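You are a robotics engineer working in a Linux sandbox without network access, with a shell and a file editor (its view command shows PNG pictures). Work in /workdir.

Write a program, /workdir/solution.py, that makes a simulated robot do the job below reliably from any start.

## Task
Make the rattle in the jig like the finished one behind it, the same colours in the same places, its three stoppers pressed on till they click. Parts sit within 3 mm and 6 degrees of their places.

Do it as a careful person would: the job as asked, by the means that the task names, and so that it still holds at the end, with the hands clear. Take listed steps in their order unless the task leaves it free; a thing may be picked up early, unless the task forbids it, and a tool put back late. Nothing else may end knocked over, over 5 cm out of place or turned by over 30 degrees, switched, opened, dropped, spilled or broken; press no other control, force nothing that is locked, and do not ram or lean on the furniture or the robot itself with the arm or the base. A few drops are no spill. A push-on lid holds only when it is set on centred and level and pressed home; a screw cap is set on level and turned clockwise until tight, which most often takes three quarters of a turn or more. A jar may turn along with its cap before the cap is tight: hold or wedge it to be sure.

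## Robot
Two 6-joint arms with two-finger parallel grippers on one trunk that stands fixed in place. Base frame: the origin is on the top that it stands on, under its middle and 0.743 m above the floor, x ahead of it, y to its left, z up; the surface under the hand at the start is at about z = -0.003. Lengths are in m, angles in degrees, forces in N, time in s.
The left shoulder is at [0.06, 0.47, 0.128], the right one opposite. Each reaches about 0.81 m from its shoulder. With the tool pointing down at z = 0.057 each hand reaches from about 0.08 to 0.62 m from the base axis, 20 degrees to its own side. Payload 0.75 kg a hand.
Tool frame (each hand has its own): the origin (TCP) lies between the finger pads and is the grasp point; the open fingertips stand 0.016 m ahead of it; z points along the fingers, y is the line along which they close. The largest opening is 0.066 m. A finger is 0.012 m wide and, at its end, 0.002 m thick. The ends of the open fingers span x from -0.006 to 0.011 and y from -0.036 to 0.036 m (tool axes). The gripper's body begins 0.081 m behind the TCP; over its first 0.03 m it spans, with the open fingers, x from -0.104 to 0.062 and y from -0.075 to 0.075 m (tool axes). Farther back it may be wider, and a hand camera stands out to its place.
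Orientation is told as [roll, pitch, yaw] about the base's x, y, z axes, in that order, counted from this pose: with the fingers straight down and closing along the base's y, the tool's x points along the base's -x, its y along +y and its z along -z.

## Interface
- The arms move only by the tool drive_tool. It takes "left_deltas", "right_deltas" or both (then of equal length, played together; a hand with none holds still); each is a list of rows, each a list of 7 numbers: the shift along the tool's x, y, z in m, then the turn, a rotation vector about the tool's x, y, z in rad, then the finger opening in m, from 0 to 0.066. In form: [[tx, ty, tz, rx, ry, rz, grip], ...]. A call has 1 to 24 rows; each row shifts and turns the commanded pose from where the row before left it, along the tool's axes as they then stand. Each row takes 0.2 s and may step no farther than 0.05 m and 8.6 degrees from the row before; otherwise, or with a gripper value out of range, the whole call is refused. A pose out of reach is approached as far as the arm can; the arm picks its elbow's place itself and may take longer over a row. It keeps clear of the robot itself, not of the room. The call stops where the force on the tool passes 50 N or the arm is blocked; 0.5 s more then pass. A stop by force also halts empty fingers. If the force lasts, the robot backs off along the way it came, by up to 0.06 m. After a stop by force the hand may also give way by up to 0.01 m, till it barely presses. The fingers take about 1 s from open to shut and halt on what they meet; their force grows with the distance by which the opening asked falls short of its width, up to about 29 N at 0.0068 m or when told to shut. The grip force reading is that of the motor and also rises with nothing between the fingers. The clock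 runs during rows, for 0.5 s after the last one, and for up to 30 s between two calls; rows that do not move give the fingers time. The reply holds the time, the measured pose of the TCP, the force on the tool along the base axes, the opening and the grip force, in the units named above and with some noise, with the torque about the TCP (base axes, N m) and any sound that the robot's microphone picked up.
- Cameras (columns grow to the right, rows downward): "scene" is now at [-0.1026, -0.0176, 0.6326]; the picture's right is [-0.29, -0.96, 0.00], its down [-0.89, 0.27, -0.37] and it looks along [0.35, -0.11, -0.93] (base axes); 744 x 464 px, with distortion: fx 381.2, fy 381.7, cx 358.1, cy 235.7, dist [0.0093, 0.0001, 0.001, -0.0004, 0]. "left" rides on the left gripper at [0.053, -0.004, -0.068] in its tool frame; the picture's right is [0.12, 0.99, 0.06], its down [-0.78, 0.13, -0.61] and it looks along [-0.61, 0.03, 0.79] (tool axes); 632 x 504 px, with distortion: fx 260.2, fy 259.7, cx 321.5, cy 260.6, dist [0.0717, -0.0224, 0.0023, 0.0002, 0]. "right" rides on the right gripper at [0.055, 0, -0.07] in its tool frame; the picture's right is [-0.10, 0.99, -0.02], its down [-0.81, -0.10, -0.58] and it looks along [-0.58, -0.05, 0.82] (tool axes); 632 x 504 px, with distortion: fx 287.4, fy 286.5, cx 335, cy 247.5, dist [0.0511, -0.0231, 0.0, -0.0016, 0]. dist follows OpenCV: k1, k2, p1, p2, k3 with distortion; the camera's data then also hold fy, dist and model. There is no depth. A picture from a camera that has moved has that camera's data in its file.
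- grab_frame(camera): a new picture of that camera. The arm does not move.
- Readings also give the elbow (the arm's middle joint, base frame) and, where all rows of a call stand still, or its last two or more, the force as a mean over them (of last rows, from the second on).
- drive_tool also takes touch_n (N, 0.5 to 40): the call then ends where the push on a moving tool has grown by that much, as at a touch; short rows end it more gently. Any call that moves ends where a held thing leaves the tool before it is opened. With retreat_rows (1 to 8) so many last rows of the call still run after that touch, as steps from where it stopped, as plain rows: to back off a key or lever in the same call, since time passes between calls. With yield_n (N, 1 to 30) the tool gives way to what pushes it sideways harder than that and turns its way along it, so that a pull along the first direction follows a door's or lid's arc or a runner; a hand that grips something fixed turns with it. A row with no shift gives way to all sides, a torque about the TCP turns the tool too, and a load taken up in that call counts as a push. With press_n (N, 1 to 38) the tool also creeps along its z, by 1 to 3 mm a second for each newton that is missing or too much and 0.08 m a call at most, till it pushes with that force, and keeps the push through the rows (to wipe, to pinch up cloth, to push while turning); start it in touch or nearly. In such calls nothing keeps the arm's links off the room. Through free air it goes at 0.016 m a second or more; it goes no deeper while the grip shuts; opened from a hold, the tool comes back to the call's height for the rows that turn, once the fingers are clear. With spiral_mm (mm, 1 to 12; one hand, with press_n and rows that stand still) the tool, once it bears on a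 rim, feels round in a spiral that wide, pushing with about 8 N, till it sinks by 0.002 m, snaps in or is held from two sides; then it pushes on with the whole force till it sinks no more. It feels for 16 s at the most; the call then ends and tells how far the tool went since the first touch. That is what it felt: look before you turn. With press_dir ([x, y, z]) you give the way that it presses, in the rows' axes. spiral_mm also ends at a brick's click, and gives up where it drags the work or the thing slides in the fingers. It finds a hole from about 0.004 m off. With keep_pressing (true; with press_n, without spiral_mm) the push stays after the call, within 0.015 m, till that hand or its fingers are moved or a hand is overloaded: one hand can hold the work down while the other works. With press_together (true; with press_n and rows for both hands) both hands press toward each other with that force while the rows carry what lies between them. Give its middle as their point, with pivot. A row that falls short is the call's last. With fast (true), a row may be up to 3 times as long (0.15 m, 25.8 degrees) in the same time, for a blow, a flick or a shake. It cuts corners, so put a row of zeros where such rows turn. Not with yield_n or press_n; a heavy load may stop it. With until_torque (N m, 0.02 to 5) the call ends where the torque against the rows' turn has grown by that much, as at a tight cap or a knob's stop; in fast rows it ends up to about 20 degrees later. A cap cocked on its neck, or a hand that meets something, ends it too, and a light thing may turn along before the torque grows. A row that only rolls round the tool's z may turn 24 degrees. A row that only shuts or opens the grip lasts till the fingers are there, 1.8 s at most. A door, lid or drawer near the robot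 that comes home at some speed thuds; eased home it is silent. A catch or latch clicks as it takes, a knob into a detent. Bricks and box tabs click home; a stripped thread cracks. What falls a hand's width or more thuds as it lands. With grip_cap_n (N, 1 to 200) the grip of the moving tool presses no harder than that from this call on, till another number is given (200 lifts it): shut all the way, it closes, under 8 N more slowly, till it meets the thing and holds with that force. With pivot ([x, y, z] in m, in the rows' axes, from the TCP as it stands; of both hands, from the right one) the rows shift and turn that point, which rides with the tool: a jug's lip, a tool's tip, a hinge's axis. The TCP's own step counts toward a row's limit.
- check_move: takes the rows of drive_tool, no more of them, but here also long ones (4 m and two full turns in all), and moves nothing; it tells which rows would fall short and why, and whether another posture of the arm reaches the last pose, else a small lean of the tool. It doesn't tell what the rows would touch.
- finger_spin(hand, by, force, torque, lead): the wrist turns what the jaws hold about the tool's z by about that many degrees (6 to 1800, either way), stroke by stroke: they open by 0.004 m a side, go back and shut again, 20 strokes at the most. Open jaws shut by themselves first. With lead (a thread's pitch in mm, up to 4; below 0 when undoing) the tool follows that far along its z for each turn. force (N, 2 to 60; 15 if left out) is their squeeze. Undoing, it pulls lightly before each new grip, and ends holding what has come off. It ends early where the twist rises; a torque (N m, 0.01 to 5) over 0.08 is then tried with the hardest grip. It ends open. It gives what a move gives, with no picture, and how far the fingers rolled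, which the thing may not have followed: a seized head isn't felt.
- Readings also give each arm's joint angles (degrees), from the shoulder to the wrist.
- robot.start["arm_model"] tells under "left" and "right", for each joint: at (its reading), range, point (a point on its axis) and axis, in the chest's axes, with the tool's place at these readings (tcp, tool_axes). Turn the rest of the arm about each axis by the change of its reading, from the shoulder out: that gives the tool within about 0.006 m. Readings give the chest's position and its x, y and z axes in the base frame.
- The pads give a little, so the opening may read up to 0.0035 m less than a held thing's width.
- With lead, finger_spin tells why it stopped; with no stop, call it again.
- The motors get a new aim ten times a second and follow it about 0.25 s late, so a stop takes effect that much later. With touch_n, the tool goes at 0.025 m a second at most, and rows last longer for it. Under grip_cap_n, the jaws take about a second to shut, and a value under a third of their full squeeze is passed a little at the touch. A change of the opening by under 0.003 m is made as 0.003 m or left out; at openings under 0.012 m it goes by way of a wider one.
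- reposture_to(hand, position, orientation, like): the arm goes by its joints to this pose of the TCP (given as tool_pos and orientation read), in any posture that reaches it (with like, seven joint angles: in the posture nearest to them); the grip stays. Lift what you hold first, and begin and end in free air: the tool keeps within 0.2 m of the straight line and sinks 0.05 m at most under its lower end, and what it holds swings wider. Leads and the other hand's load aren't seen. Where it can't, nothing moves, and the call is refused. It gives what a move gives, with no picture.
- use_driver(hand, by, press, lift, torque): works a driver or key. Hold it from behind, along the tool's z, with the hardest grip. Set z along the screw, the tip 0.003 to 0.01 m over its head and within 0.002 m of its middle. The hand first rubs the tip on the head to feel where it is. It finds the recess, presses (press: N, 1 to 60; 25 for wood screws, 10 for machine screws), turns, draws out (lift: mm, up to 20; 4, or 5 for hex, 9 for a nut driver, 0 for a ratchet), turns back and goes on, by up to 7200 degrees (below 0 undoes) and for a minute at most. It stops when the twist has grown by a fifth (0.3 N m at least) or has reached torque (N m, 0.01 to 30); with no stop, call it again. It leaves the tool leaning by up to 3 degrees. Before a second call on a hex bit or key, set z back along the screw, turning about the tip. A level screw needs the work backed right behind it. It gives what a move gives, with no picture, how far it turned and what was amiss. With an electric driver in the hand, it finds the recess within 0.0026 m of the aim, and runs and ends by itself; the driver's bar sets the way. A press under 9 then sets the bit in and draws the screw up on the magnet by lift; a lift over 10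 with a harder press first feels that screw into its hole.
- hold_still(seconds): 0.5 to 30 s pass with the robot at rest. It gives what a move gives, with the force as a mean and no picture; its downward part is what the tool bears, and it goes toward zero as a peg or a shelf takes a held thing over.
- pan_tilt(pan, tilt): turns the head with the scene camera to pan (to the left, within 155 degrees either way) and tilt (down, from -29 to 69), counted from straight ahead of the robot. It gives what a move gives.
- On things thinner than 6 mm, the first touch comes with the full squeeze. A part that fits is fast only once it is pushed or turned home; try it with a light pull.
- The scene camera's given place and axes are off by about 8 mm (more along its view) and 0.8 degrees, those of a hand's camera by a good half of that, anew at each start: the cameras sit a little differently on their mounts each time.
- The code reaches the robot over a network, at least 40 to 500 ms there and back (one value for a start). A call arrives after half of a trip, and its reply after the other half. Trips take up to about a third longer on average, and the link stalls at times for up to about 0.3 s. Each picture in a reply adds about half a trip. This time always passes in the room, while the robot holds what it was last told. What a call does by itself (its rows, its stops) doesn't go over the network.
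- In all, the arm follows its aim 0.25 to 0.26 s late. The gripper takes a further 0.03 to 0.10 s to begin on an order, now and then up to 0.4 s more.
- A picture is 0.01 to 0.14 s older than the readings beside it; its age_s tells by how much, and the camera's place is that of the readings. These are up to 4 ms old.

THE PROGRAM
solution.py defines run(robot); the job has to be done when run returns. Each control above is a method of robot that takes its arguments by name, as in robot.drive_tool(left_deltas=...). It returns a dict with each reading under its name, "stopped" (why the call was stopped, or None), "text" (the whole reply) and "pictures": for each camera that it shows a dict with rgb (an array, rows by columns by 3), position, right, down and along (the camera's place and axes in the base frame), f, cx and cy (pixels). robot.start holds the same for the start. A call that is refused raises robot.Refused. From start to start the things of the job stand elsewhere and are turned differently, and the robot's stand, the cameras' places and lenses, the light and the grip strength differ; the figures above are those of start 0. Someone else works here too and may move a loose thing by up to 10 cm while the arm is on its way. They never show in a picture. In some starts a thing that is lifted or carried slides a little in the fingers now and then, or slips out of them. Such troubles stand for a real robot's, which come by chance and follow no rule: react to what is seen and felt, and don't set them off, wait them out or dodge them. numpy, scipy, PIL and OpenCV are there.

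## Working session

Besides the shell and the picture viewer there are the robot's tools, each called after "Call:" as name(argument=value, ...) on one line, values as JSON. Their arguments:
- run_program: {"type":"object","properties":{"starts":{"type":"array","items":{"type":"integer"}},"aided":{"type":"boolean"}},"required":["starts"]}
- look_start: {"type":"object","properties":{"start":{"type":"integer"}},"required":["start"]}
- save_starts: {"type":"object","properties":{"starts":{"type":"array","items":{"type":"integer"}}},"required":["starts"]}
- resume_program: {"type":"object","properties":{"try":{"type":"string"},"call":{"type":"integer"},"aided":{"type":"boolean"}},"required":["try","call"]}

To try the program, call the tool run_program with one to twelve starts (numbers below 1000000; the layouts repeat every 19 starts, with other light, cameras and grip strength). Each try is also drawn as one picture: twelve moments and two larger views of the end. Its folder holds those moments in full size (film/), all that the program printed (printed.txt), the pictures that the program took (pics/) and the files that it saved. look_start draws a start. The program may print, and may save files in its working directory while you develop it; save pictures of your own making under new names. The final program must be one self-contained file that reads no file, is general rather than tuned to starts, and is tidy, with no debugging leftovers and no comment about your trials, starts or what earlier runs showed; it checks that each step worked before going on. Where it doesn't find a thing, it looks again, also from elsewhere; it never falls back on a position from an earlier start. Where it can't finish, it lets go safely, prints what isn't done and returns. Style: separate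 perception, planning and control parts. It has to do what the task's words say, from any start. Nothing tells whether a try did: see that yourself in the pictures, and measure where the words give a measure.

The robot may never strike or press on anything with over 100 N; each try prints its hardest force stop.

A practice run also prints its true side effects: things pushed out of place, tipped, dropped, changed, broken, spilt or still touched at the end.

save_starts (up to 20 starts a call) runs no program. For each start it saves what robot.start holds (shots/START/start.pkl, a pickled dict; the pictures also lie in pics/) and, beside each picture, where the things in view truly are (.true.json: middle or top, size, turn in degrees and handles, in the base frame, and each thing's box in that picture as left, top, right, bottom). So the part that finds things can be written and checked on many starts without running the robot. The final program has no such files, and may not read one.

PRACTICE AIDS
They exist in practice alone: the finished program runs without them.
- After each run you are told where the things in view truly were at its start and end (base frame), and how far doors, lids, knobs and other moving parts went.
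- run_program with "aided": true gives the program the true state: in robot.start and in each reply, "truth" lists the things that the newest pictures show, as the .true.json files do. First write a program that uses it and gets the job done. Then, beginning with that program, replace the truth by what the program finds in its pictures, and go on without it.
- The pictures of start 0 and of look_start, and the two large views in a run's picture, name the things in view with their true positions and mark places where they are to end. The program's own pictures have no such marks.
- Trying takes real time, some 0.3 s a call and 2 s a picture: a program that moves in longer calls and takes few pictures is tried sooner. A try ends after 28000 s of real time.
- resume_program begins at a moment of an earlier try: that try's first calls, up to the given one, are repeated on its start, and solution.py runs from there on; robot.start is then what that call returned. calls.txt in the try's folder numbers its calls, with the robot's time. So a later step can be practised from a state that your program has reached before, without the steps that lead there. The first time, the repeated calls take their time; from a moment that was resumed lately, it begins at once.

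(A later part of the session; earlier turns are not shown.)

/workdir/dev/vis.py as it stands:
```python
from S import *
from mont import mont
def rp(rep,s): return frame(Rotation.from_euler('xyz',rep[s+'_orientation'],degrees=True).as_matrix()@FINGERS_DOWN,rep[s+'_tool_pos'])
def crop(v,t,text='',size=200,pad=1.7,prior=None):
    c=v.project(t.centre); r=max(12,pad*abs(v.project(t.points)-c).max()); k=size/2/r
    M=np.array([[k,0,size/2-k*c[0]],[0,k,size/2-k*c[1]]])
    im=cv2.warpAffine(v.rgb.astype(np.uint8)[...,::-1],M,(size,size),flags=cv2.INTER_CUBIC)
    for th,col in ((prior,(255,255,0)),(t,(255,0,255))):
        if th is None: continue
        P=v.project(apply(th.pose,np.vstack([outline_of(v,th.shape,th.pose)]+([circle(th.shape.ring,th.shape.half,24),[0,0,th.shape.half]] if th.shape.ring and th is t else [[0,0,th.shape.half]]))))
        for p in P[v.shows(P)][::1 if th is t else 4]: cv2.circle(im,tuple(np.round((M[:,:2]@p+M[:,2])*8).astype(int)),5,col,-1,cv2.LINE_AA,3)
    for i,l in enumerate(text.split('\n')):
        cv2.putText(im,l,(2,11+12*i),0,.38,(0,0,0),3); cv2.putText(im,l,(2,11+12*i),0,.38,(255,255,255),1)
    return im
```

```bash
cd /workdir && cat src/60_job.py
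```

```text
# ======================================================================================
# The job
# ======================================================================================


SQUEEZE = {CAP: 12, BEAD: 20, STOPPER: 20}  # newtons at the most
PINCH = (200, 4)  # hard, to shut against the table's friction, then light, lest the cone be squeezed out


class NoWay(Mishap):
    """The arm cannot get to a place."""


class GiveUp(Exception):
    """The job cannot be finished."""


class Assembler:
    def __init__(self, robot):
        start = robot.start
        kinematics = {side: Kinematics(start["arm_model"][side], start["chest position"]) for side in SIDES}
        brackets = {side: invert(read_pose(start, side)) @ View(side, start["pictures"][side]).nominal for side in SIDES}
        self.robot = robot
        self.calibration = Calibration(kinematics, brackets)
        self.bench = Bench(self.calibration)
        self.planner = Planner(self.bench)
        self.arms = {side: Arm(robot, side, self.calibration) for side in SIDES}
        self.parked = set()
        self.arm = self.arms["right"]
        self.held = None  # the part in the working hand, in the tool's frame

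    # ---- moving about

    def go(self, poses, width=None):
        """Take the working arm to the first of these poses to which there is a clear path."""
        arm = self.arm
        width = arm.width if width is None else width
        for pose in itertools.islice(poses, 6):
            path = self.planner.route(arm.side, arm.pose, pose, max(width, arm.opening))
            if path is not None:
                self.parked.discard(arm.side)
                arm.width = min(width, MAX_OPENING)
                arm.follow(path)
                return pose
        raise NoWay(f"the {arm.side} arm has no clear way")

    def park(self, *sides):
        for side in sorted(set(sides) - self.parked):
            self.arm = self.arms[side]
            self.go(self.planner.parkings(side))
            self.parked.add(side)

    def work_with(self, side):
        self.park(*set(SIDES) - {side})
        self.arm = self.arms[side]
        return self.arm

    def head_view(self, pan=0.0, tilt=60.0):
        self.robot.pan_tilt(pan=pan, tilt=tilt)
        view = View("scene", self.robot.grab_frame(camera="scene")["pictures"]["scene"])
        self.calibration.place(view)
        return view

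    # ---- getting ready

    def find_jig_and_stand(self):
        for side, arm in self.arms.items():
            raised = shifted(arm.pose, UP * np.clip(0.22 - arm.pose[2, 3], 0, 0.02))
            drawn_in = self.planner.drawn_in(side, self.planner.bearing(side, raised[:3, 3]))
            arm.follow(self.planner.swing(side, raised, drawn_in, 0)[1:])
        for pan, tilt in HEAD_POSES:
            view = self.head_view(pan, tilt)
            if self.calibration.find_jig(view) and self.bench.find_stand(view):
                return
        raise GiveUp("the jig and the finished rattle were not found")

    def calibrate(self, side):
        """Show the hand camera the jig from several sides."""
        arm, calibration = self.work_with(side), self.calibration
        near, far = (0.09, 0.0) if side == self.planner.threading_side() else (-0.09, -0.03)
        fingers_seen, good_views = False, 0
        for x, swerve, height in ((near, 0, 0.22), (far, 60, 0.18), (near, 120, 0.18), (near, -60, 0.18), (far, -100, 0.18),
                                  (far, 30, 0.25), (near, -30, 0.25), (near, 90, 0.2), (far, 0, 0.18)):
            point = apply(calibration.jig(), [x, 0, PADDLE_TOP])
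            yaw = self.planner.bearing(side, point) + swerve * DEG
            self.go(self.planner.viewpoints(side, point, yaw, height, 0.25 * height), MAX_OPENING)
            view = arm.look()
            if not fingers_seen:
                fingers_seen = calibration.learn_from_fingers(view)
                view = view.without(finger_bodies(view))
            good_views += calibration.track_jig(view, first=good_views == 0) is not None
            if fingers_seen and good_views >= 5:
                return
        if not fingers_seen or good_views < 3:
            raise GiveUp(f"the {side} hand's camera could not be calibrated")

    def read_pattern(self):
        """Read the finished rattle's colours till two views agree."""
        arm, readings = self.work_with(self.planner.threading_side()), []
        for swerve, behind in ((0, 0.18), (12, 0.18), (-12, 0.18), (0, 0.22), (25, 0.22), (-25, 0.22), (0, 0.26)):
            stand = self.bench.stand
            point = apply(stand @ ON_STAND, [PIN_X[1], 0, SEATS[1]])
            self.go(self.planner.viewpoints(arm.side, point, heading(stand[:, 1]) + swerve * DEG, 0.55 * behind, behind))
            view = arm.look()
            pattern = self.bench.read_pattern(view) if self.bench.find_stand(view) else None
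            if pattern in readings:
                return pattern
            readings += [pattern] if pattern else []
        raise GiveUp("the finished rattle's colours could not be read")

    def survey(self, pan=0.0, tilt=60.0):
        """Look over the whole table with the head camera."""
        self.park(*SIDES)
        view = self.head_view(pan, tilt)
        self.calibration.track_jig(view)
        self.bench.find_boards(view)
        self.bench.spot_parts(view)

    # ---- finding a part

    def inspect(self, point, colour):
        """Look at a place from two sides; gives the nearest part of the colour that is seen, or None."""
        planner, views = self.planner, []
        arm = self.work_with(planner.side_for(point))
        bearing = planner.bearing(arm.side, point)
        for aside in (0.04, -0.04):
            try:
                self.go(planner.viewpoints(arm.side, point + turn(z=bearing) @ [0, aside, 0], bearing, 0.135, 0.02),
                        MAX_OPENING)
            except NoWay:
                return None
            views.append(arm.look())
        seen = [part for part in self.bench.examine(views, point) if part.colour == colour]
        return min(seen, key=lambda part: length(part.centre - point), default=None)

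    def find(self, colour):
        """A loose part of the colour, freshly seen by the hand that is to take it."""
        for pan, tilt in HEAD_POSES:
            for _ in range(6):
                lead = max((part for part in self.bench.parts if part.colour == colour), default=None,
                           key=lambda part: part.score)
                if lead is None:
                    break
                part = self.inspect(lead.centre, colour)
                if (part is not None and length(part.centre - lead.centre) < 0.03
                        and self.planner.side_for(part.centre, self.arm.side) == self.arm.side):
                    return part
                self.bench.parts = [other for other in self.bench.parts if other is not lead]
            self.survey(pan, tilt)
        raise GiveUp(f"no {colour} {SHAPES[colour].name} was found")

    # ---- handling a part

    def sight(self, part, search):
        """The part as the working hand sees it now."""
        view = self.arm.look()
        if self.planner.on_rest(part.centre):
            self.calibration.learn_from_jig(view.without([part.points], 10))
        part = fit_thing(view, part, np.radians([1.5, 1.5, 8]), 0.7 * MM, search)
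        if not confirmed(view, part):
            raise Mishap("the part is no longer where it was")
        return part

    def approach(self, part):
        """Bring the open fingers over a part; gives the grasp that they are set for."""
        for grasp in self.planner.grasps(self.arm.side, part, facing(self.arm.pose))[:16:2]:
            try:
                self.go([shifted(grasp.pose, UP * 22 * MM)], grasp.opening)
                return grasp
            except NoWay:
                continue
        raise Mishap("there is no room for the fingers")

    def pick(self, part):
        arm, planner = self.arm, self.planner
        grasp = self.approach(part)
        near = self.sight(part, 8 * MM)
        pose = shifted(grasp.pose, planner.grip_point(near) - planner.grip_point(part))
        arm.settle(shifted(pose, UP * 15 * MM), 1 * MM, 3 * MM)
        arm.glide(shifted(pose, -UP * 12 * MM * grasp.pinch), 4 * MM)
        if not grasp.pinch:
            arm.settle(pose, 1.2 * MM, 1.8 * MM)
        near = self.sight(near, 4 * MM)
        for squeeze in PINCH if grasp.pinch else [SQUEEZE[part.shape]]:
            arm.set_width(2 * part.radius - 7 * MM, squeeze)
        if not arm.gripping or arm.opening > 2 * part.radius + 4 * MM:
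            raise Mishap("the fingers missed the part")
        held = near.seen_in(invert(arm.pose))
        held.pose[1, 3] = 0
        if held.shape is BEAD and held.axis[2] > 0:
            held.pose = held.pose @ frame(turn(y=np.pi))
        self.held = held
        self.bench.parts.remove(part)
        arm.rise(0.04 if grasp.pinch else 0.03)
        self.check_held()

    def check_held(self):
        """See how the held part sits in the fingers; gives the view with that part hidden."""
        view = self.arm.look()
        part = fit_thing(view, self.held.seen_in(view.tool), 4 * DEG, 0.7 * MM, 6 * MM)
        if not self.arm.gripping or not confirmed(view, part):
            raise Mishap("the part does not sit in the fingers")
        self.held = part.seen_in(invert(view.tool))
        return view.without([part.points])

    def let_go(self):
        self.arm.set_width(2 * self.held.radius + 12 * MM)
        self.held = None
        self.arm.rise(0.025)

    def lay(self, poses):
        """Lay the held part down with the hand in one of these poses."""
        arm = self.arm
        above = self.go(shifted(pose, UP * 0.02) for pose in poses)
        arm.settle(shifted(above, -UP * 0.012), 1.5 * MM, 3 * MM)
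        arm.glide(shifted(above, -UP * 0.02), 4 * MM)
        self.bench.parts.append(Thing(self.held.colour, arm.pose @ self.held.pose, JUST_HANDLED))
        self.let_go()

    def set_down(self):
        """Leave the held part upright for the threading hand: a bottle top on the handle, else on the table."""
        planner, side, held, rest = self.planner, self.arm.side, self.held, self.bench.rest
        if held.shape is CAP and held.axis[2] < -np.cos(40 * DEG):
            along = rest[:3, 0] * np.sign(rest[:3, 0] @ (rest[:3, 3] - planner.shoulder(side)))
            self.lay(planner.carries(side, held, rest[:3, 3] + UP * MM, heading(along), 20 * DEG))
        else:
            spots = planner.free_spots({side, planner.threading_side()})[:12:3]
            self.lay(pose for lean in (30 * DEG, 130 * DEG) for spot in spots
                     for pose in planner.carries(side, held, spot, planner.bearing(side, spot), lean))

    def recover(self, colour):
        """After a mishap: free the hand, rise, and look over the table again."""
        arm = self.arm
        under_hand = [*apply(arm.pose, PAD)[:2], self.calibration.table + 10 * MM]
        if self.held is not None and arm.gripping:
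            arm.rise()
            self.set_down()
        else:
            self.held = None
            arm.set_width(max(arm.width, 2 * SHAPES[colour].radius + 12 * MM))
            arm.rise()
            self.survey()
            self.bench.parts.append(Thing(colour, frame(origin=under_hand), JUST_HANDLED))

    # ---- at the jig

    def find_stick(self, view):
        stick = self.calibration.track_jig(view)
        if stick is None:
            raise Mishap("the jig is not in view")
        return stick

    def aim(self, pin):
        """The tool's pose in which the mouth of the held part's hole meets the pin's tip, by a new view."""
        tip = apply(self.find_stick(self.check_held()), [PIN_X[pin], 0, PIN_TOP])
        mouth = self.held.centre + self.held.axis * self.held.half * (1 if self.held.shape is CAP else -1)
        return frame(self.arm.pose[:3, :3], tip) @ frame(origin=-mouth)

    def thread(self, pin):
        """Bring the held part over a pin and down on it."""
        arm, jig = self.arm, self.calibration.jig()
        arm.clicked = False
        point = apply(jig, [PIN_X[pin], 8 * MM, PIN_TOP]) + UP * 0.018
        self.go(self.planner.carries(arm.side, self.held, point, heading(jig[:, 1]), 4 * DEG))
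        goal = self.aim(pin)
        for _ in range(4):
            arm.glide(shifted(goal, UP * 11 * MM))
            arm.settle(shifted(goal, UP * 3 * MM), 1.5 * MM, 1.5 * MM)
            goal = self.aim(pin)
            arm.settle(shifted(goal, UP * 3 * MM), 0.6 * MM, 2 * MM)
            arm.glide(shifted(goal, -UP * 10 * MM), 2 * MM)
            goal = self.aim(pin)
            if (goal - arm.pose)[2, 3] > 4.5 * MM:
                self.let_go()
                return
        raise Mishap("the part does not go on the pin")

    def seated(self, colour, pin):
        """Whether the next place on a pin holds a part of this colour."""
        view = self.arm.look()
        place = self.find_stick(view) @ seat(pin, self.calibration.filled[pin])
        part = fit_thing(view, Thing(colour, place), 3 * DEG, [0.7 * MM, 0.7 * MM, 4 * MM], 5 * MM)
        return confirmed(view, part) and length(part.centre - place[:3, 3]) < 5 * MM

    def mount(self, colour, pin):
        for _ in range(10):
            try:
                self.pick(self.find(colour))
                if self.arm.side == self.planner.threading_side() and self.held.axis[2] < -np.cos(26 * DEG):
                    self.thread(pin)
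                    if self.seated(colour, pin):
                        self.calibration.filled[pin] += 1
                        return
                else:
                    self.set_down()
            except Mishap:
                self.recover(colour)
        raise GiveUp(f"the {colour} {SHAPES[colour].name} could not be put on pin {pin + 1}")

    def press_home(self, pin):
        """Press the stopper on a pin with the shut fingers till it clicks."""
        arm = self.arm
        arm.set_width(0, 10)
        for _ in range(3):
            top = apply(self.find_stick(arm.look()) @ seat(pin, 3), UP * (STOPPER.half + 1.5 * MM))
            pose = hand_pose(top, facing(arm.pose), own=(TIP_FRONT + TIP_BACK) / 2)
            arm.settle(shifted(pose, UP * 4 * MM), 0.8 * MM, 2 * MM)
            arm.glide(shifted(pose, -UP * 3 * MM), 2 * MM)
            arm.press()
            arm.rise(0.02)
            if arm.clicked:
                return
        raise GiveUp(f"the stopper on pin {pin + 1} did not click")

    def prepare(self):
        self.find_jig_and_stand()
        threading = self.planner.threading_side()
        for side in sorted(SIDES, key=lambda side: side != threading):
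            self.calibrate(side)

    def assemble(self):
        self.prepare()
        pattern = self.read_pattern()
        self.survey()
        for layer, pin in itertools.product(range(4), range(3)):
            self.mount(pattern[pin][layer], pin)
            if LAYERS[layer] is STOPPER:
                self.press_home(pin)
        self.park(*SIDES)


def run(robot):
    Assembler(robot).assemble()
```

```bash
cd /workdir && cat src/32_jig.py src/34_parts.py src/36_bench.py; cat dev/dbg.py; cat dev/build.py
```

```text
# ======================================================================================
# Perception: the jig, the boards and the calibration of arms and cameras
# ======================================================================================

JIG_BOXES = np.concatenate([[PLATE], RAILS, STICK, PINS])
JIG_WARMTH = np.array([0] + [1] * 6 + [0] * 3 + [-1])  # the last entry is the table
FIRST_PIN, SCREW = 7, -2


def first_hit(boxes, eye, points):
    """The box that each ray from the eye meets first (-1: none), and at what share of its way."""
    shares = (boxes - eye) / (points - eye + 1e-12)[:, None, None]
    enter, leave = shares.min(2).max(-1), shares.max(2).min(-1)
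    enter = np.where((enter < leave) & (enter > 0), enter, np.inf)
    return np.where(np.isfinite(enter.min(1)), enter.argmin(1), -1), enter.min(1)


def seat(pin, layer):
    """The pose of a part on the stick."""
    return frame(origin=[PIN_X[pin], 0, SEATS[layer]])


def stack_bodies(pose, filled):
    """The parts on a stick that holds so many on each pin, as convex bodies."""
    return [apply(pose @ seat(pin, layer), LAYERS[layer].points * 1.08)
            for pin, count in enumerate(filled) for layer in range(count)]


def jig_outline(eye, focal, filled):
    """The points of the jig's outline seen from the eye: tangents, outward ways, owners, signs."""
    pieces = []
    for owner, box in enumerate(JIG_BOXES[:5]):
        for axis, side, level in itertools.product((0, 1), repeat=3):
            along = np.arange(box[0, axis] + 2 * MM, box[1, axis] - MM, 4 * MM)
            points = np.tile([box[side, 0], box[side, 1], box[level, 2]], (len(along), 1))
            points[:, axis] = along
            pieces.append((points, np.eye(3)[axis], np.eye(3)[1 - axis] * (2 * side - 1) + UP * (2 * level - 1), owner))
    for number, x in enumerate(PIN_X):
        loop = silhouette(PIN + [x, 0, 0], eye, 50)
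        bare = loop[:, 2] > np.r_[PADDLE_TOP, SEATS + [shape.half for shape in LAYERS]][filled[number]] + 3 * MM
        pieces.append((loop[bare], unit(np.roll(loop, 1, 0) - np.roll(loop, -1, 0))[bare],
                       (loop - loop.mean(0))[bare], FIRST_PIN + number))
    ring = circle(1.0, count=10)
    pieces += [(screw + SCREW_RADIUS * ring, np.cross(UP, ring), ring, SCREW) for screw in SCREWS]
    points, tangents, outward = (np.vstack([np.broadcast_to(piece[k], piece[0].shape) for piece in pieces])
                                 for k in range(3))
    owners = np.concatenate([np.full(len(piece[0]), piece[3]) for piece in pieces])

    across = unit(np.cross(tangents, points - eye))
    outward = across * np.sign((across * outward).sum(1))[:, None]
    pixel = outward * length(points - eye)[:, None] / focal
    inside, beside, outside = (first_hit(JIG_BOXES, eye, points + k * pixel)[0] for k in (-1.5, 0.5, 3))
    signs = np.sign(JIG_WARMTH[inside] - JIG_WARMTH[outside])
    clean = (inside == owners) & (signs != 0) & (JIG_WARMTH[beside] == JIG_WARMTH[outside])
    seen = np.where(owners == SCREW, first_hit(JIG_BOXES, eye, points)[1] > 0.99, clean | (owners >= FIRST_PIN))
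    seen &= (length(pixel) < 1.1 * MM) | ((owners >= 0) & (owners < FIRST_PIN))
    return points[seen], tangents[seen], outward[seen], owners[seen], signs[seen]


def match_from_above(view, boxes, levels, around, span, turns, scales=(1.0,)):
    """Find a flat pattern of warm and cool boxes near a pose: how well it matches, and its pose."""
    step = 4 * MM if view.name == "scene" else 3 * MM
    half = abs(boxes[..., :2]).max((0, 1)) + 0.016
    height = boxes[0, 1, 2]
    grid = plane_grid(*half, step)
    pattern = np.full(grid.shape[:2], -0.7, np.float32)
    for box, level in zip(boxes, levels):
        pattern[((grid >= box[0]) & (grid <= box[1]))[..., :2].all(-1)] = level
    pattern = cv2.GaussianBlur(pattern, (0, 0), 0.8)
    warm = cv2.GaussianBlur(warmth(view.rgb), (0, 0), 0.8)
    warm[view.hidden > 0] = np.percentile(warm, 30)
    grid = plane_grid(*half + span, step, height)
    best = (-1.0, around)
    for angle, scale in itertools.product(turns, scales):
        pose = around @ frame(turn(z=angle) * scale)
        scores = cv2.matchTemplate(view.sample(view.project(apply(pose, grid)), warm), pattern, cv2.TM_CCOEFF_NORMED)
        _, score, _, place = cv2.minMaxLoc(scores)
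        if score > best[0]:
            offset = (np.array(place) - (np.array(scores.shape[::-1]) - 1) / 2) * step
            best = (score, pose @ frame(origin=[*offset, 0]))
    return best


class Calibration:
    """A Gaussian estimate of the joints' offsets, the cameras' mounts and the jig's pose and scale."""

    JOINTS = {"left": slice(0, 6), "right": slice(6, 12)}
    MOUNT = {"left": slice(12, 18), "right": slice(18, 24), "scene": slice(24, 30)}
    JIG = slice(30, 35)
    WOBBLE = slice(35, 41)  # what the model leaves unexplained in one picture
    PLAY = slice(41, 44)  # the stick's shift and turn between the rails

    def __init__(self, kinematics, brackets):
        self.kinematics, self.brackets = kinematics, brackets
        joints = np.radians([2.5, 0.7, 0.7, 5.0, 2.5, 3.5])
        mount = [0.8 * DEG] * 3 + [3 * MM, 3 * MM, 6 * MM]
        head = [0.8 * DEG] * 3 + [6 * MM, 6 * MM, 12 * MM]
        self.state = np.r_[np.zeros(30), 0.3, 0.0, -4 * MM, 0.0, 1.0]
        self.covariance = np.diag(np.r_[joints, joints, mount, mount, head, 0.3, 0.3, 5 * MM, 1.0, 0.05] ** 2)
        self.play = np.zeros(3)
        self.filled = [0, 0, 0]  # how many parts are on each pin

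    @property
    def scale(self):
        return self.state[34]

    @property
    def table(self):
        return self.state[32]

    def offsets(self, side):
        return self.state[self.JOINTS[side]]

    def jig(self, values=None):
        """The jig's frame, with its scale."""
        x, y, z, yaw, scale = (self.state if values is None else values)[self.JIG]
        return frame(turn(z=yaw) * scale, [x, y, z])

    def stick(self, play=None):
        """The stick's frame within the jig's."""
        x, y, angle = self.play if play is None else play
        return frame(turn(z=angle), [x, y - angle * PIN_X[1], 0])

    def mount(self, name, values):
        return self.brackets.get(name, np.eye(4)) @ twist(values[self.MOUNT[name]])

    def carrier(self, view, values):
        """The true pose of the tool or the head that carries a camera."""
        if view.name == "scene":
            return view.nominal
        return self.kinematics[view.name].forward(view.joints + values[self.JOINTS[view.name]])

    def place(self, view):
        """Give a view the best known poses of its camera and its tool."""
        if view.name != "scene":
            view.joints = self.kinematics[view.name].inverse(view.nominal @ invert(self.brackets[view.name]))
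        view.tool = self.carrier(view, self.state)
        view.pose = view.tool @ self.mount(view.name, self.state)

    def learn_from_fingers(self, view):
        """Correct a hand camera's mount by the outline of the open fingers."""
        edges = [(TIP_FRONT, TIP_BACK - TIP_FRONT, [0, -1, 1], 10), (TIP_BACK, 0.04 * BACK_EDGE, [-1, -1, 0], 20),
                 (TIP_OUTER, 0.018 * OUTER_EDGE, [1, 0, 1], 16)]
        one = np.concatenate([[(start + [0, view.opening / 2, 0] + share * way, way, out)
                               for share in np.linspace(0.12, 0.88, count)] for start, way, out, count in edges])
        points, tangents, outward = np.concatenate([one, one * [1, -1, 1]]).transpose(1, 0, 2)

        def to_pixels(values, some):
            return view.pixels(apply(invert(self.mount(view.name, values)), some))

        def measure(values, reach):
            found, drop = find_edges(view, to_pixels(values, points), normals, reach, lambda c: -brightness(c))
            return len(points), lambda v: ((to_pixels(v, points) - found) * normals).sum(1)[drop > 0.1]

        normals = outward_normals(lambda some: to_pixels(self.state, some), points, tangents, outward)
        light = cv2.GaussianBlur(brightness(view.rgb), (0, 0), 1.0)
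        shifts = plane_grid(44, 44, 2)[..., :2].reshape(-1, 1, 2)
        rough = to_pixels(self.state, points)
        for pixels, ways in zip(np.split(rough, 2), np.split(normals, 2)):
            contrast = view.sample(pixels + shifts + 3 * ways, light) - view.sample(pixels + shifts - 3 * ways, light)
            pixels += shifts[np.clip(contrast, -0.4, 0.4).mean(1).argmax()]
        start, _ = solve(lambda v: (to_pixels(v, points) - rough).ravel() / 10, self.state, self.state,
                         self.covariance, 10.0)
        fit = fit_outline(measure, start, self.state, self.covariance, (7, 4, 3))
        if fit.quality > 0.75:
            self.state, self.covariance = fit.values, fit.covariance
            self.place(view)
        return fit.quality > 0.75

    def learn_from_jig(self, view, rough=None):
        """Fit the jig's edges, from a rough pose if one is given; gives the stick's frame or None."""
        wobble = [0.15 * DEG] * 3 + [0.5 * MM] * 3 if view.name != "scene" else [0.2 * DEG] * 3 + [3 * MM] * 3
        mean = np.r_[self.state, np.zeros(6), self.play]
        covariance = block_diag(self.covariance, np.diag(np.r_[wobble, 0.4 * MM, 0.4 * MM, 0.2 * DEG] ** 2))

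        def seen_from_camera(values):
            camera = self.carrier(view, values) @ twist(values[self.WOBBLE]) @ self.mount(view.name, values)
            return invert(camera) @ self.jig(values)

        def measure(values, reach):
            pose = seen_from_camera(values)
            outline = jig_outline(invert(pose)[:3, 3], view.focal[0], self.filled)
            pixels = view.pixels(apply(pose, outline[0]))
            uncovered = view.without(stack_bodies(view.pose @ pose, self.filled)).shows(pixels)
            shown = np.where(outline[3] >= FIRST_PIN, view.shows(pixels), uncovered)
            if shown.sum() < 40:
                return 0, None
            points, tangents, outward, owners, signs = (column[shown] for column in outline)
            normals = outward_normals(lambda some: view.pixels(apply(pose, some)), points, tangents, outward)
            pins, screws = (owners >= FIRST_PIN)[:, None], (owners == SCREW)[:, None]

            def to_pixels(v):
                moved = np.where(pins, apply(self.stick(v[self.PLAY]), points), points)
                return view.pixels(apply(seen_from_camera(v), moved))

            def inwardness(colours):
                return np.select([pins, screws], [-length(chroma(colours)), 0.4 * brightness(colours)],
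                                 signs[:, None] * warmth(colours))

            found, drop = find_edges(view, to_pixels(values), normals, reach, inwardness, 0.15 * pins)
            return len(points), lambda v: ((to_pixels(v) - found) * normals).sum(1)[drop > 0.04]

        start = mean
        if rough is not None:
            marks = corners(RAILS[0] * [1, 0, 1] + [[0, -0.04, 0], [0, 0.04, 0]])[::2]
            target = view.project(apply(rough, marks))
            start, _ = solve(lambda v: (view.pixels(apply(seen_from_camera(v), marks)) - target).ravel() / 2,
                             mean, mean, covariance, 100.0, rounds=4)
        fit = fit_outline(measure, start, mean, covariance, (4, 3, 2) if view.name == "scene" else (10, 6, 4, 3))
        if fit.quality < 0.6 or fit.matched < 50:
            return None
        self.state, self.covariance, self.play = fit.values[:35], fit.covariance[:35, :35], fit.values[self.PLAY]
        self.place(view)
        return view.pose @ seen_from_camera(fit.values) @ self.stick()

    def find_jig(self, view):
        """Search the head camera's whole picture for the jig."""
        score, pose = match_from_above(view, JIG_BOXES[:7], JIG_WARMTH, frame(origin=[0.25, 0.0, self.table]),
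                                       0.4, np.arange(0, 360, 4) * DEG)
        if score < 0.6:
            return False
        self.state[[30, 31, 33]] = *pose[:2, 3], heading(pose[:, 0])
        return self.track_jig(view, first=True) is not None

    def track_jig(self, view, first=False):
        """The stick's frame in a view, searched for if it is not where expected."""
        stick = None if first else self.learn_from_jig(view)
        if stick is None:
            span, turns = (0.07, np.arange(-16, 17, 2)) if first else (0.024, np.arange(-4, 5, 2))
            score, pose = match_from_above(view, JIG_BOXES[:7], JIG_WARMTH, self.jig(), span, turns * DEG,
                                           (0.88, 0.94, 1.0, 1.06, 1.12))
            stick = self.learn_from_jig(view, pose) if score > 0.4 else None
        return stick


def finger_bodies(view):
    """The convex pieces of both fingers, in the base frame."""
    return [apply(view.tool, (piece + [0, view.opening / 2, 0]) * [1, way, 1])
            for piece in (BLADE, KNUCKLE) for way in (1, -1)]
# ======================================================================================
# Perception: the parts
# ======================================================================================


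def likeness(colour, colours):
    """How much like a thing of this colour pixels look: about 1 more on it than beside it."""
    red, green = np.moveaxis(chroma(colours), -1, 0)
    blue = np.maximum(-2 * (red + green) - 0.4, 0)
    if colour == "white":
        return (0.6 * np.log(colours.min(-1) + 12) - 1.6) * np.clip(1.7 - 10 * np.hypot(red, green), 0, 1)
    if colour == "black":
        return -0.7 * np.log(colours.max(-1) + 12) - 0.7 * blue
    level = {"red": 3 * (red - 0.7 * abs(green) - 0.04), "green": 4 * np.minimum(-red, green),
             "yellow": 2.5 * (green - 2 * abs(red)) + 0.2, "orange": 5 * np.minimum(1.5 * red, green) - 0.7,
             "blue": blue, "wood": 4 * warmth(colours)}[colour]
    return np.maximum(level, 0)


def likeness_picture(view, colour):
    if colour not in view.cache:
        view.cache[colour] = likeness(colour, cv2.GaussianBlur(view.rgb, (0, 0), 1.0))
    return view.cache[colour]


def find_spots(view, colour, plane, half):
    """The places on a level plane that stand out like a part of this colour, the best first."""
    step = 2 * MM
    points = apply(plane, plane_grid(*half, step))
    pixels = view.project(points)
    level = view.sample(pixels, likeness_picture(view, colour))
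    radius = SHAPES[colour].radius / step
    smooth = cv2.GaussianBlur(level, (0, 0), 0.8)
    ring = np.round(circle(radius + 3.5, count=12)[:, :2]).astype(int)
    around = np.sort([np.roll(smooth, shift, (0, 1)) for shift in ring], 0)[-3]
    ring = np.round(circle(0.5 * radius, count=8)[:, :2]).astype(int)
    within = np.sort([np.roll(smooth, shift, (0, 1)) for shift in ring], 0)[:6].mean(0)
    scores = (within - around) * view.shows(pixels)
    peaks = (scores > 0.08) & (scores == cv2.dilate(scores, np.ones((2 * round(1.3 * radius) + 1,) * 2)))
    return sorted(zip(scores[peaks], points[peaks]), key=lambda spot: -spot[0])


def loop_in_picture(view, pose, loop):
< truncated lines 283-372 >
...2, 4  # added to the score of a part on the map


def name_colour(shape, colour, stopper):
    """The name of a part's colour; a stopper in the same light tells how bright white would be."""
    if shape is CAP:
        hues = {"red": 0 * DEG, "yellow": 78 * DEG, "green": 140 * DEG}
        return min(hues, key=lambda name: abs(wrap(heading(chroma(colour)) - hues[name])))
    if likeness("blue", colour) > 0.2 and colour.max() > 0.3 * stopper.max():
        return "blue"
    return "white" if colour.min() > 0.42 * stopper.max() else "black"


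class Bench:
    """What is known of the things on the table."""

    def __init__(self, calibration):
        self.calibration = calibration
        self.stand_from_jig = None
        self.boards = []
        self.parts = []  # the loose ones, and spots that may be some

    @property
    def ground(self):
        """The jig's frame without its scale."""
        jig = self.calibration.jig()
        return frame(jig[:3, :3] / self.calibration.scale, jig[:3, 3])

    @property
    def stand(self):
        return self.ground @ self.stand_from_jig

    @property
    def rest(self):
        """The frame of the place on the handle where a bottle top changes hands."""
        return self.calibration.jig() @ self.calibration.stick() @ frame(origin=REST)

    def find_stand(self, view):
        """Look behind the jig for the row of three stoppers on the finished rattle."""
        known = self.stand_from_jig is not None
        around = self.stand_from_jig if known else frame(origin=[0, 0.25, 0])
        shifts = plane_grid(*(0.03, 0.04) if known else (0.1, 0.07), 2 * MM)
        level = cv2.GaussianBlur(likeness_picture(view, "orange"), (0, 0), 1.0 if view.name == "scene" else 5.0)

        def orange(pin, aside):
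            point = apply(around @ ON_STAND @ seat(pin, 3), [aside, 0, 0])
            return view.sample(view.project(apply(self.ground, point + shifts)), level)

        scores = np.cbrt(np.prod([np.maximum(orange(pin, 0) - (orange(pin, 0.025) + orange(pin, -0.025)) / 2, 0)
                                  for pin in range(3)], 0))
        if scores.max() > 0.15:
            self.stand_from_jig = shifted(around, shifts.reshape(-1, 3)[scores.argmax()])
        return scores.max() > 0.15

    def read_pattern(self, view):
        """The finished rattle's colours, pin by pin from the bottom up, or None."""
        pattern = []
        for pin in range(3):
            guess = Thing("orange", self.stand @ ON_STAND @ seat(pin, 3))
            stopper = fit_thing(view, guess, 0.5 * DEG, 4 * MM, 10 * MM)
            front = heading(apply(invert(stopper.pose), view.pose[:3, 3]))
            colours = []
            for shape, height in zip(LAYERS, SEATS - SEATS[3] - [0, 3 * MM, 0, 0]):
                points = [turn(z=front + angle) @ [0.95 * shape.radius, 0, height] for angle in np.linspace(-0.8, 0.8, 15)]
                pixels = view.project(apply(stopper.pose, points))
                if stopper.score < 0.5 or view.shows(pixels).mean() < 0.6:
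                    return None
                colours.append(np.median(view.sample(pixels[view.shows(pixels)]), 0))
            pattern.append((*(name_colour(LAYERS[k], colours[k], colours[3]) for k in range(3)), "orange"))
        return tuple(pattern)

    def open_table(self, view):
        """A copy of a view in which the stand, the robot's feet and the mounted parts are hidden."""
        bodies = [apply(self.stand, corners(box)) for box in STAND] + [corners(box) for box in ROBOT[[1, 3, 4]]]
        return view.without(bodies + stack_bodies(self.calibration.jig(), self.calibration.filled), 1)

    def find_boards(self, view):
        jig = self.calibration.jig()
        view, self.boards = self.open_table(view).without([apply(jig, corners(PLATE))], 0), []
        for _ in range(2):
            score, pose = match_from_above(view, BOARD[None], [1], jig, 0.55, np.arange(0, 180, 4) * DEG)
            if score > 0.65:
                self.boards.append(fit_thing(view, Thing("wood", pose), [1e-4, 1e-4, 3 * DEG], [0.01, 0.01, 1e-4], 4 * MM))
                view.hide(self.boards[-1].points, 0)
        return len(self.boards) == 2

    def spot_parts(self, view):
        """Take the likeliest spots of each colour in a head camera's view for the loose parts."""
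        view = self.open_table(view)
        plane = frame(origin=[0.2, 0, self.calibration.table + 14 * MM])
        self.parts = [Thing(colour, frame(np.eye(3) * self.calibration.scale, point), min(score, 1.0))
                      for colour in PART_COLOURS for score, point in find_spots(view, colour, plane, (0.45, 0.68))[:4]]

    def examine(self, views, point):
        """Bring the map up to date around a point by two views from near by; gives the parts seen in both."""
        views = [self.open_table(view) for view in views]
        for number, board in enumerate(self.boards):
            if length(board.centre - point) < 0.16:
                found = fit_thing(views[0], board, [1e-4, 1e-4, 3 * DEG], [0.01, 0.01, 2 * MM], 20 * MM)
                self.boards[number] = found if found.score > 0.6 else board
        plane = frame(origin=[*point[:2], self.calibration.table + 14 * MM])
        seen = []
        for colour, (first, second) in itertools.product(PART_COLOURS, (views, views[::-1])):
            for score, spot in find_spots(first, colour, plane, (0.15, 0.15))[:4]:
                known = any(part.colour == colour and length((part.centre - spot)[:2]) < 12 * MM for part in seen)
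                part = locate_part(first, colour, spot, self.calibration.scale) if score > 0.12 and not known else None
                if part is not None:
                    again = fit_thing(second, part, np.radians([1.5, 1.5, 10]), 0.7 * MM, 12 * MM)
                    part = again if confirmed(second, again) else part
                    part.score += SEEN_TWICE if part is again else SEEN_ONCE
                    seen.append(part)
        unseen = [part for part in self.parts if length(part.centre - point) > 0.1 or not any(
            view.shows(view.project(part.centre + circle(part.radius + 5 * MM))).all() for view in views)]
        self.parts = []
        for part in sorted(seen, key=lambda part: -part.score) + unseen:
            if all(length(part.centre - other.centre) > 13 * MM for other in self.parts):
                self.parts.append(part)
        return [part for part in self.parts if part in seen and part.score > SEEN_TWICE]

    def obstacles(self, spare=None):
        """All that stands on the table, but for one part, as rows of x, y, yaw, half sizes, rounding and top."""
        def block(pose, box):
            middle, half = apply(pose, box.mean(0)), length(pose[:3, 0]) * (box[1] - box[0]) / 2
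            return [*middle[:2], heading(pose[:, 0]), *half[:2], 0, middle[2] + half[2]]

        def post(point, radius, height):
            return [*point[:2], 0, 0, 0, radius, point[2] + height]

        jig = self.calibration.jig()
        rows = [block(np.eye(4), box) for box in ROBOT] + [block(jig, box) for box in JIG_BOXES]
        rows += [post(arm.shoulder, 0.045, 0.17) for arm in self.calibration.kinematics.values()]
        rows += [block(self.stand, box) for box in (*STAND, BEYOND_STAND)]
        rows += [post(body.mean(0), np.ptp(body[:, 0]) / 2, np.ptp(body[:, 2]) / 2)
                 for body in stack_bodies(jig, self.calibration.filled)]
        for board in self.boards:
            rows += [block(board.pose, BOARD)] + [post(peg, 2 * MM, 6 * MM) for peg in apply(board.pose, BOARD_PEGS)]
        rows += [post(part.centre, part.radius, part.half) for part in self.parts if part is not spare]
        return np.array(rows)
# ---------------------------------------------------------------- debug hooks (never in the final file)
import pickle, time, traceback, copy, sys
np.set_printoptions(linewidth=220, suppress=True, precision=1)
_ERR = []; _LOG = []; _REC = []; _N = [0]; _TRUTH = {}
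def log(*a): _LOG.append(' '.join(str(x) for x in a))
def _short(a):
    if isinstance(a, Thing): return f'<{a.colour} {a.centre*1e3} ax{a.axis*57.3} q{a.score:.2f}>'
    if isinstance(a, Grasp): return f'<grasp {_short(a.pose)} w{a.opening*1e3:.0f} c{a.cost:.1f}>'
    if isinstance(a, View): return f'view{a.n}'
    if isinstance(a, np.ndarray) and a.shape == (4, 4): return f'{a[:3,3]*1e3}y{facing(a)*57.3:.0f}t{a[:2,2]*57.3}'
    if isinstance(a, np.ndarray): return str(a*1e3) if a.size < 7 else 'arr'
    if isinstance(a, float): return f'{a:.4g}'
    if isinstance(a, (list, tuple)): return '[' + ' '.join(_short(x) for x in a[:8]) + ']'
    return str(a)[:60] if isinstance(a, (str, int, bool, type(None), np.bool_)) else ''
class _Spy:
    def __init__(s, r): s.r = r; s.start = r.start; s.Refused = r.Refused
    def __getattr__(s, name):
        def call(**kw):
            _N[0] += 1
            rep = getattr(s.r, name)(**kw)
            known = ('left_', 'right_', 'chest', 'head', 'clock', 'stopped', 'text', 'pictures', 'truth', 'taken', 'left joints', 'right joints')
            extra = {k: v for k, v in rep.items() if not k.startswith(known)}
            if name == 'drive_tool':
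                for side in SIDES:
                    if side + '_deltas' in kw:
                        log(f'    #{_N[0]} t{rep["clock"]:.0f} {side[0]} n{len(kw[side+"_deltas"])}', np.array(rep[side+'_tool_pos'])*1e3, rep[side+'_orientation'], 'F', rep[side+'_ft_force'],
                            f'w{kw[side+"_deltas"][-1][6]*1e3:.1f}>{rep[side+"_opening"]*1e3:.1f}/{rep[side+"_finger_force"]}', {k: v for k, v in kw.items() if 'deltas' not in k} or '', rep['stopped'] or '', extra or '')
                if 'press_n' in kw: log('      TEXT', [l for l in rep['text'].split('\n') if not l.startswith(known)])
            elif extra: log('    extra', extra)
            for t in rep.get('truth') or []: _TRUTH.setdefault(_N[0], []).append(t)
            return rep
        return call
_vi = View.__init__
def _vinit(s, *a): _vi(s, *a); s.n = _N[0]
View.__init__ = _vinit
def _lite(v):
    if not isinstance(v, View): return (v.colour, v.pose.copy(), v.score, v.spread) if isinstance(v, Thing) else v
    d = {k: x for k, x in v.__dict__.items() if k not in ('rgb', 'cache', 'hidden')}; d['hidden'] = cv2.imencode('.png', v.hidden)[1]; return d
_DEPTH = []; _SNAP = []
def _plain(x):
    if isinstance(x, Thing): return ('THING', x.colour, x.pose.copy(), x.score, x.spread.copy())
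    if isinstance(x, (list, tuple)): return type(x)(map(_plain, x))
    return copy.deepcopy(x)
def _unplain(x):
    if isinstance(x, tuple) and len(x) == 5 and isinstance(x[0], str) and x[0] == 'THING': return Thing(*x[1:])
    if isinstance(x, (list, tuple)): return type(x)(map(_unplain, x))
    return x
def _objs(j): return [j, j.calibration, j.bench, j.arms['left'], j.arms['right']]
def _snap(j, name, args):
    skip = ('robot', 'calibration', 'bench', 'planner', 'arms', 'arm', 'kinematics')
    _SNAP.append(dict(n=_N[0], name=name, args=_plain(args), side=j.arm.side, state=[{k: _plain(v) for k, v in o.__dict__.items() if k not in skip} for o in _objs(j)]))
def _restore(j, snap):
    for o, d in zip(_objs(j), snap['state']): o.__dict__.update({k: _unplain(v) for k, v in d.items()})
    j.arm = j.arms[snap['side']]; _N[0] = snap['n']
    args = list(_unplain(snap['args']))
    return [min(j.bench.parts, key=lambda p: length(p.centre - a.centre)) if isinstance(a, Thing) else a for a in args]
def _trace(owner, name, quiet_in=(), rec=False, enter=False):
    f = owner[name] if isinstance(owner, dict) else getattr(owner, name, None)
    if f is None: return
    def g(*a, **k):
        quiet = any(q in _DEPTH for q in quiet_in)
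        if enter and name in ('mount', 'pick', 'thread', 'set_down', 'press_home', 'recover', 'find', 'pass_on', 'finish', 'turn_over'): _snap(a[0], name, a[1:])
        if enter: log(' ' * len(_DEPTH) + f'>{name}', *map(_short, a))
        pre = copy.deepcopy({q: x for q, x in a[0].__dict__.items() if q != 'kinematics'}) if rec and isinstance(a[0], Calibration) else None
        args = [_lite(x) for x in a[pre is not None:]] if rec else None
        _DEPTH.append(name); t = time.process_time()
        try: r = f(*a, **k)
        except Exception as e:
            if not getattr(e, 'told', 0): log('!!', name, repr(e)); e.told = 1; _ERR.append(f'{_N[0]}{name}')
            raise
        finally: _DEPTH.pop()
        if rec and not quiet: _REC.append(dict(name=name, ctx=list(_DEPTH), args=args, pre=pre, out=_lite(r), q=_LASTFIT[0]))
        if name == 'check_held': log('      held', _short(a[0].held))
        if name == 'aim': log('      aim-pose', (r - a[0].arm.pose)[:3, 3] * 1e3)
        if not quiet and not (name == 'locate_part' and r is None) and (not enter or r is not None): log(' ' * len(_DEPTH) + f'{name}', *([] if enter else map(_short, a[:3 if name != 'fit_thing' else 2])), '->', _short(r), _LASTFIT[0] if rec else '', f'{time.process_time()-t:.1f}s')
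        return r
    if isinstance(owner, dict): owner[name] = g
    else: setattr(owner, name, g)
_LASTFIT = [None]; _fo = fit_outline
def fit_outline(*a):
    f = _fo(*a); _LASTFIT[0] = f'{f.matched}/{f.tried}' + (f' wob{f.values[35:44]*np.r_[[57.3]*3,[1e3]*5,57.3]} tab{f.values[32]*1e3:.1f} s{f.values[34]:.3f}' if len(f.values) > 40 else f' sw{f.values[6]:.2f}'); return f
_trace(globals(), 'fit_thing', ('locate_part',), True); _trace(globals(), 'locate_part', (), True)
for _n in ('learn_from_jig', 'learn_from_fingers'): _trace(Calibration, _n, (), True)
for _n in ('find_stand', 'read_pattern', 'find_boards'): _trace(Bench, _n)

for _n, _f in list(vars(Assembler).items()):
    if callable(_f) and _n not in ('__init__', 'work_with', 'assemble', 'park'): _trace(Assembler, _n, enter=True)
_af = Arm.follow
def _follow(s, path, *a, **k):
    r = _af(s, path, *a, **k); log('      miss', (s.pose - path[-1])[:3, 3] * 1e3, 'dq*10', (s.joints + s.calibration.offsets(s.side) - s.kinematics.inverse(path[-1])) * 573, 'lag', s.lag / s.PLAY); return r
Arm.follow = _follow
_ai = Assembler.__init__; _JOB = []
def _ainit(s, r): _ai(s, r); _JOB.append(s)
Assembler.__init__ = _ainit
_run = run
def run(robot):
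    try: _run(_Spy(robot))
    except BaseException: log(traceback.format_exc()); print(traceback.format_exc()[-90:])
    finally:
        open('log.txt', 'w').write('\n'.join(_LOG))
        pickle.dump(dict(rec=_REC, snap=_SNAP, truth=_TRUTH, start={k: v for k, v in robot.start.items() if k != 'pictures'}), open('rec.pkl', 'wb'))
        print('calls', _N[0], 'cpu', round(time.process_time()), 'filled', _JOB[0].calibration.filled, *_ERR[:12])
import sys,glob,os
os.chdir('/workdir')
src='\n\n'.join(open(f).read() for f in sorted(glob.glob('src/*.py')))
open('dev/S.py','w').write(src)
if len(sys.argv)>1:
    extra=''.join('\n\n'+open(f'dev/{a}.py').read() for a in sys.argv[1:] if a!='final')
    open('solution.py','w').write(src+extra)
print(src.count('\n'),'lines')
```

```bash
cd /workdir && python3 dev/build.py dbg && cat dev/lg.py dev/pics.py dev/fits.py dev/rec.py
```

```text
1615 lines
import sys,re
a,b=sys.argv[1].split(':'); lo,hi=int(sys.argv[2]),int(sys.argv[3]); skip=sys.argv[4] if len(sys.argv)>4 else 'miss|>check|>find_stick|find_stick|^ *check_held|^ *aim |>aim|>sight|^ *sight|viewpoint|>go|>let_go'
n=0
for l in open(f'/workdir/runs/{int(a):03d}_start{b}/log.txt'):
    m=re.match(r'\s+#(\d+)',l) or re.search(r'view(\d+)',l)
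    if m: n=max(n,int(m.group(1)))
    if lo<=n<=hi and not re.search(skip,l):
        l=re.sub(r' +',' ',l.strip()).replace('[ ','[').replace(' ]',']')
        l=re.sub(r'^(fit_thing view\d+) <.*?> ->',r'\1',l); l=re.sub(r'wob\[\S+ \S+ \S+','wob[',l)
        l=re.sub(r" \{'stops so far.*?\}",'',l)
        if l!=globals().get('last'): print(l[:330])
        last=l
from rec import *
import sys
ims=[]
for n in sys.argv[2:]:
    im=cv2.imread(picfile(sys.argv[1],int(n))); cv2.putText(im,n,(5,20),0,.7,(255,0,255),2); ims.append(im)
cv2.imwrite('v.png',mont(ims,min(3,len(ims))))
from rec import *
import sys
lo,hi=(int(sys.argv[2]),int(sys.argv[3])) if len(sys.argv)>3 else (0,1e9); want=sys.argv[4] if len(sys.argv)>4 else ''
ims=[]
for r in sys.argv[1].split(','):
  for e in recs(r,('locate_part',) if want=='loc' else ('fit_thing',),lo,hi):
    v=e['args'][0]; t=e['out']
    if want=='loc': ims.append(crop(v,t or Thing(e['args'][1],frame(origin=e['args'][2])),f"#{v.n} {e['args'][1]} {t and round(t.score,2)}",160)); continue
    if (t.colour=='wood')!=(want=='examine') or ('read_pattern' in e['ctx'] and not want) or (want and want not in e['ctx']+[t.colour]): continue
    d=(t.centre-e['args'][1].centre)@v.tool[:3,:3]*1e3
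    ims.append(crop(v,t,f"#{v.n} {e['ctx'][-1]} q{t.score:.2f}\n{d[0]:.1f} {d[1]:.1f} {d[2]:.1f} tilt{np.degrees(np.arccos(t.axis[2])):.1f}",prior=e['args'][1]))
cv2.imwrite('v.png',mont(ims[:72],min(9,len(ims))))
from vis import *
import pickle,glob
def rundir(r):
    a,b=r.split(':'); return f'/workdir/runs/{int(a):03d}_start{b}'
_c={}
import functools
@functools.cache
def picmap(r):
    calls=[int(l.split()[0]) for l in open(rundir(r)+'/calls.txt') if 'grab_frame' in l]
    files=sorted((f for f in glob.glob(rundir(r)+'/pics/*.png') if '/000_' not in f),key=lambda f:int(f.split('/')[-1].split('_')[0]))
    if len(calls)!=len(files): print('pics',len(files),'grabs',len(calls))
    return dict(zip(calls,files))
def picfile(r,n): return picmap(r)[n]
def mkview(r,d):
    v=object.__new__(View); v.__dict__.update(d); v.hidden=cv2.imdecode(d['hidden'],0); f=picfile(r,d['n'])
    if f not in _c:
        if len(_c)>20: _c.clear()
        _c[f]=(cv2.imread(f)[...,::-1].astype(np.float32),{})
    v.rgb,v.cache=_c[f]; return v
def full(r,x):
    if isinstance(x,dict) and 'focal' in x: return mkview(r,x)
    if isinstance(x,tuple) and len(x) in (3,4) and isinstance(x[0],str): return Thing(*x)
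    return x
@functools.cache
def raw(r): return pickle.load(open(rundir(r)+'/rec.pkl','rb'))
def recs(r,names=None,lo=0,hi=1e9):
    for e in raw(r)['rec']:
        if (names is None or e['name'] in names) and lo<=e['args'][0]['n']<=hi:
            yield dict(e,args=[full(r,x) for x in e['args']],out=full(r,e['out']))
def mkcal(r,pre):
    st=raw(r)['start']; c=object.__new__(Calibration); c.__dict__.update(pre); c.kinematics={s:Kinematics(st['arm_model'][s],st['chest position']) for s in SIDES}; return c
```

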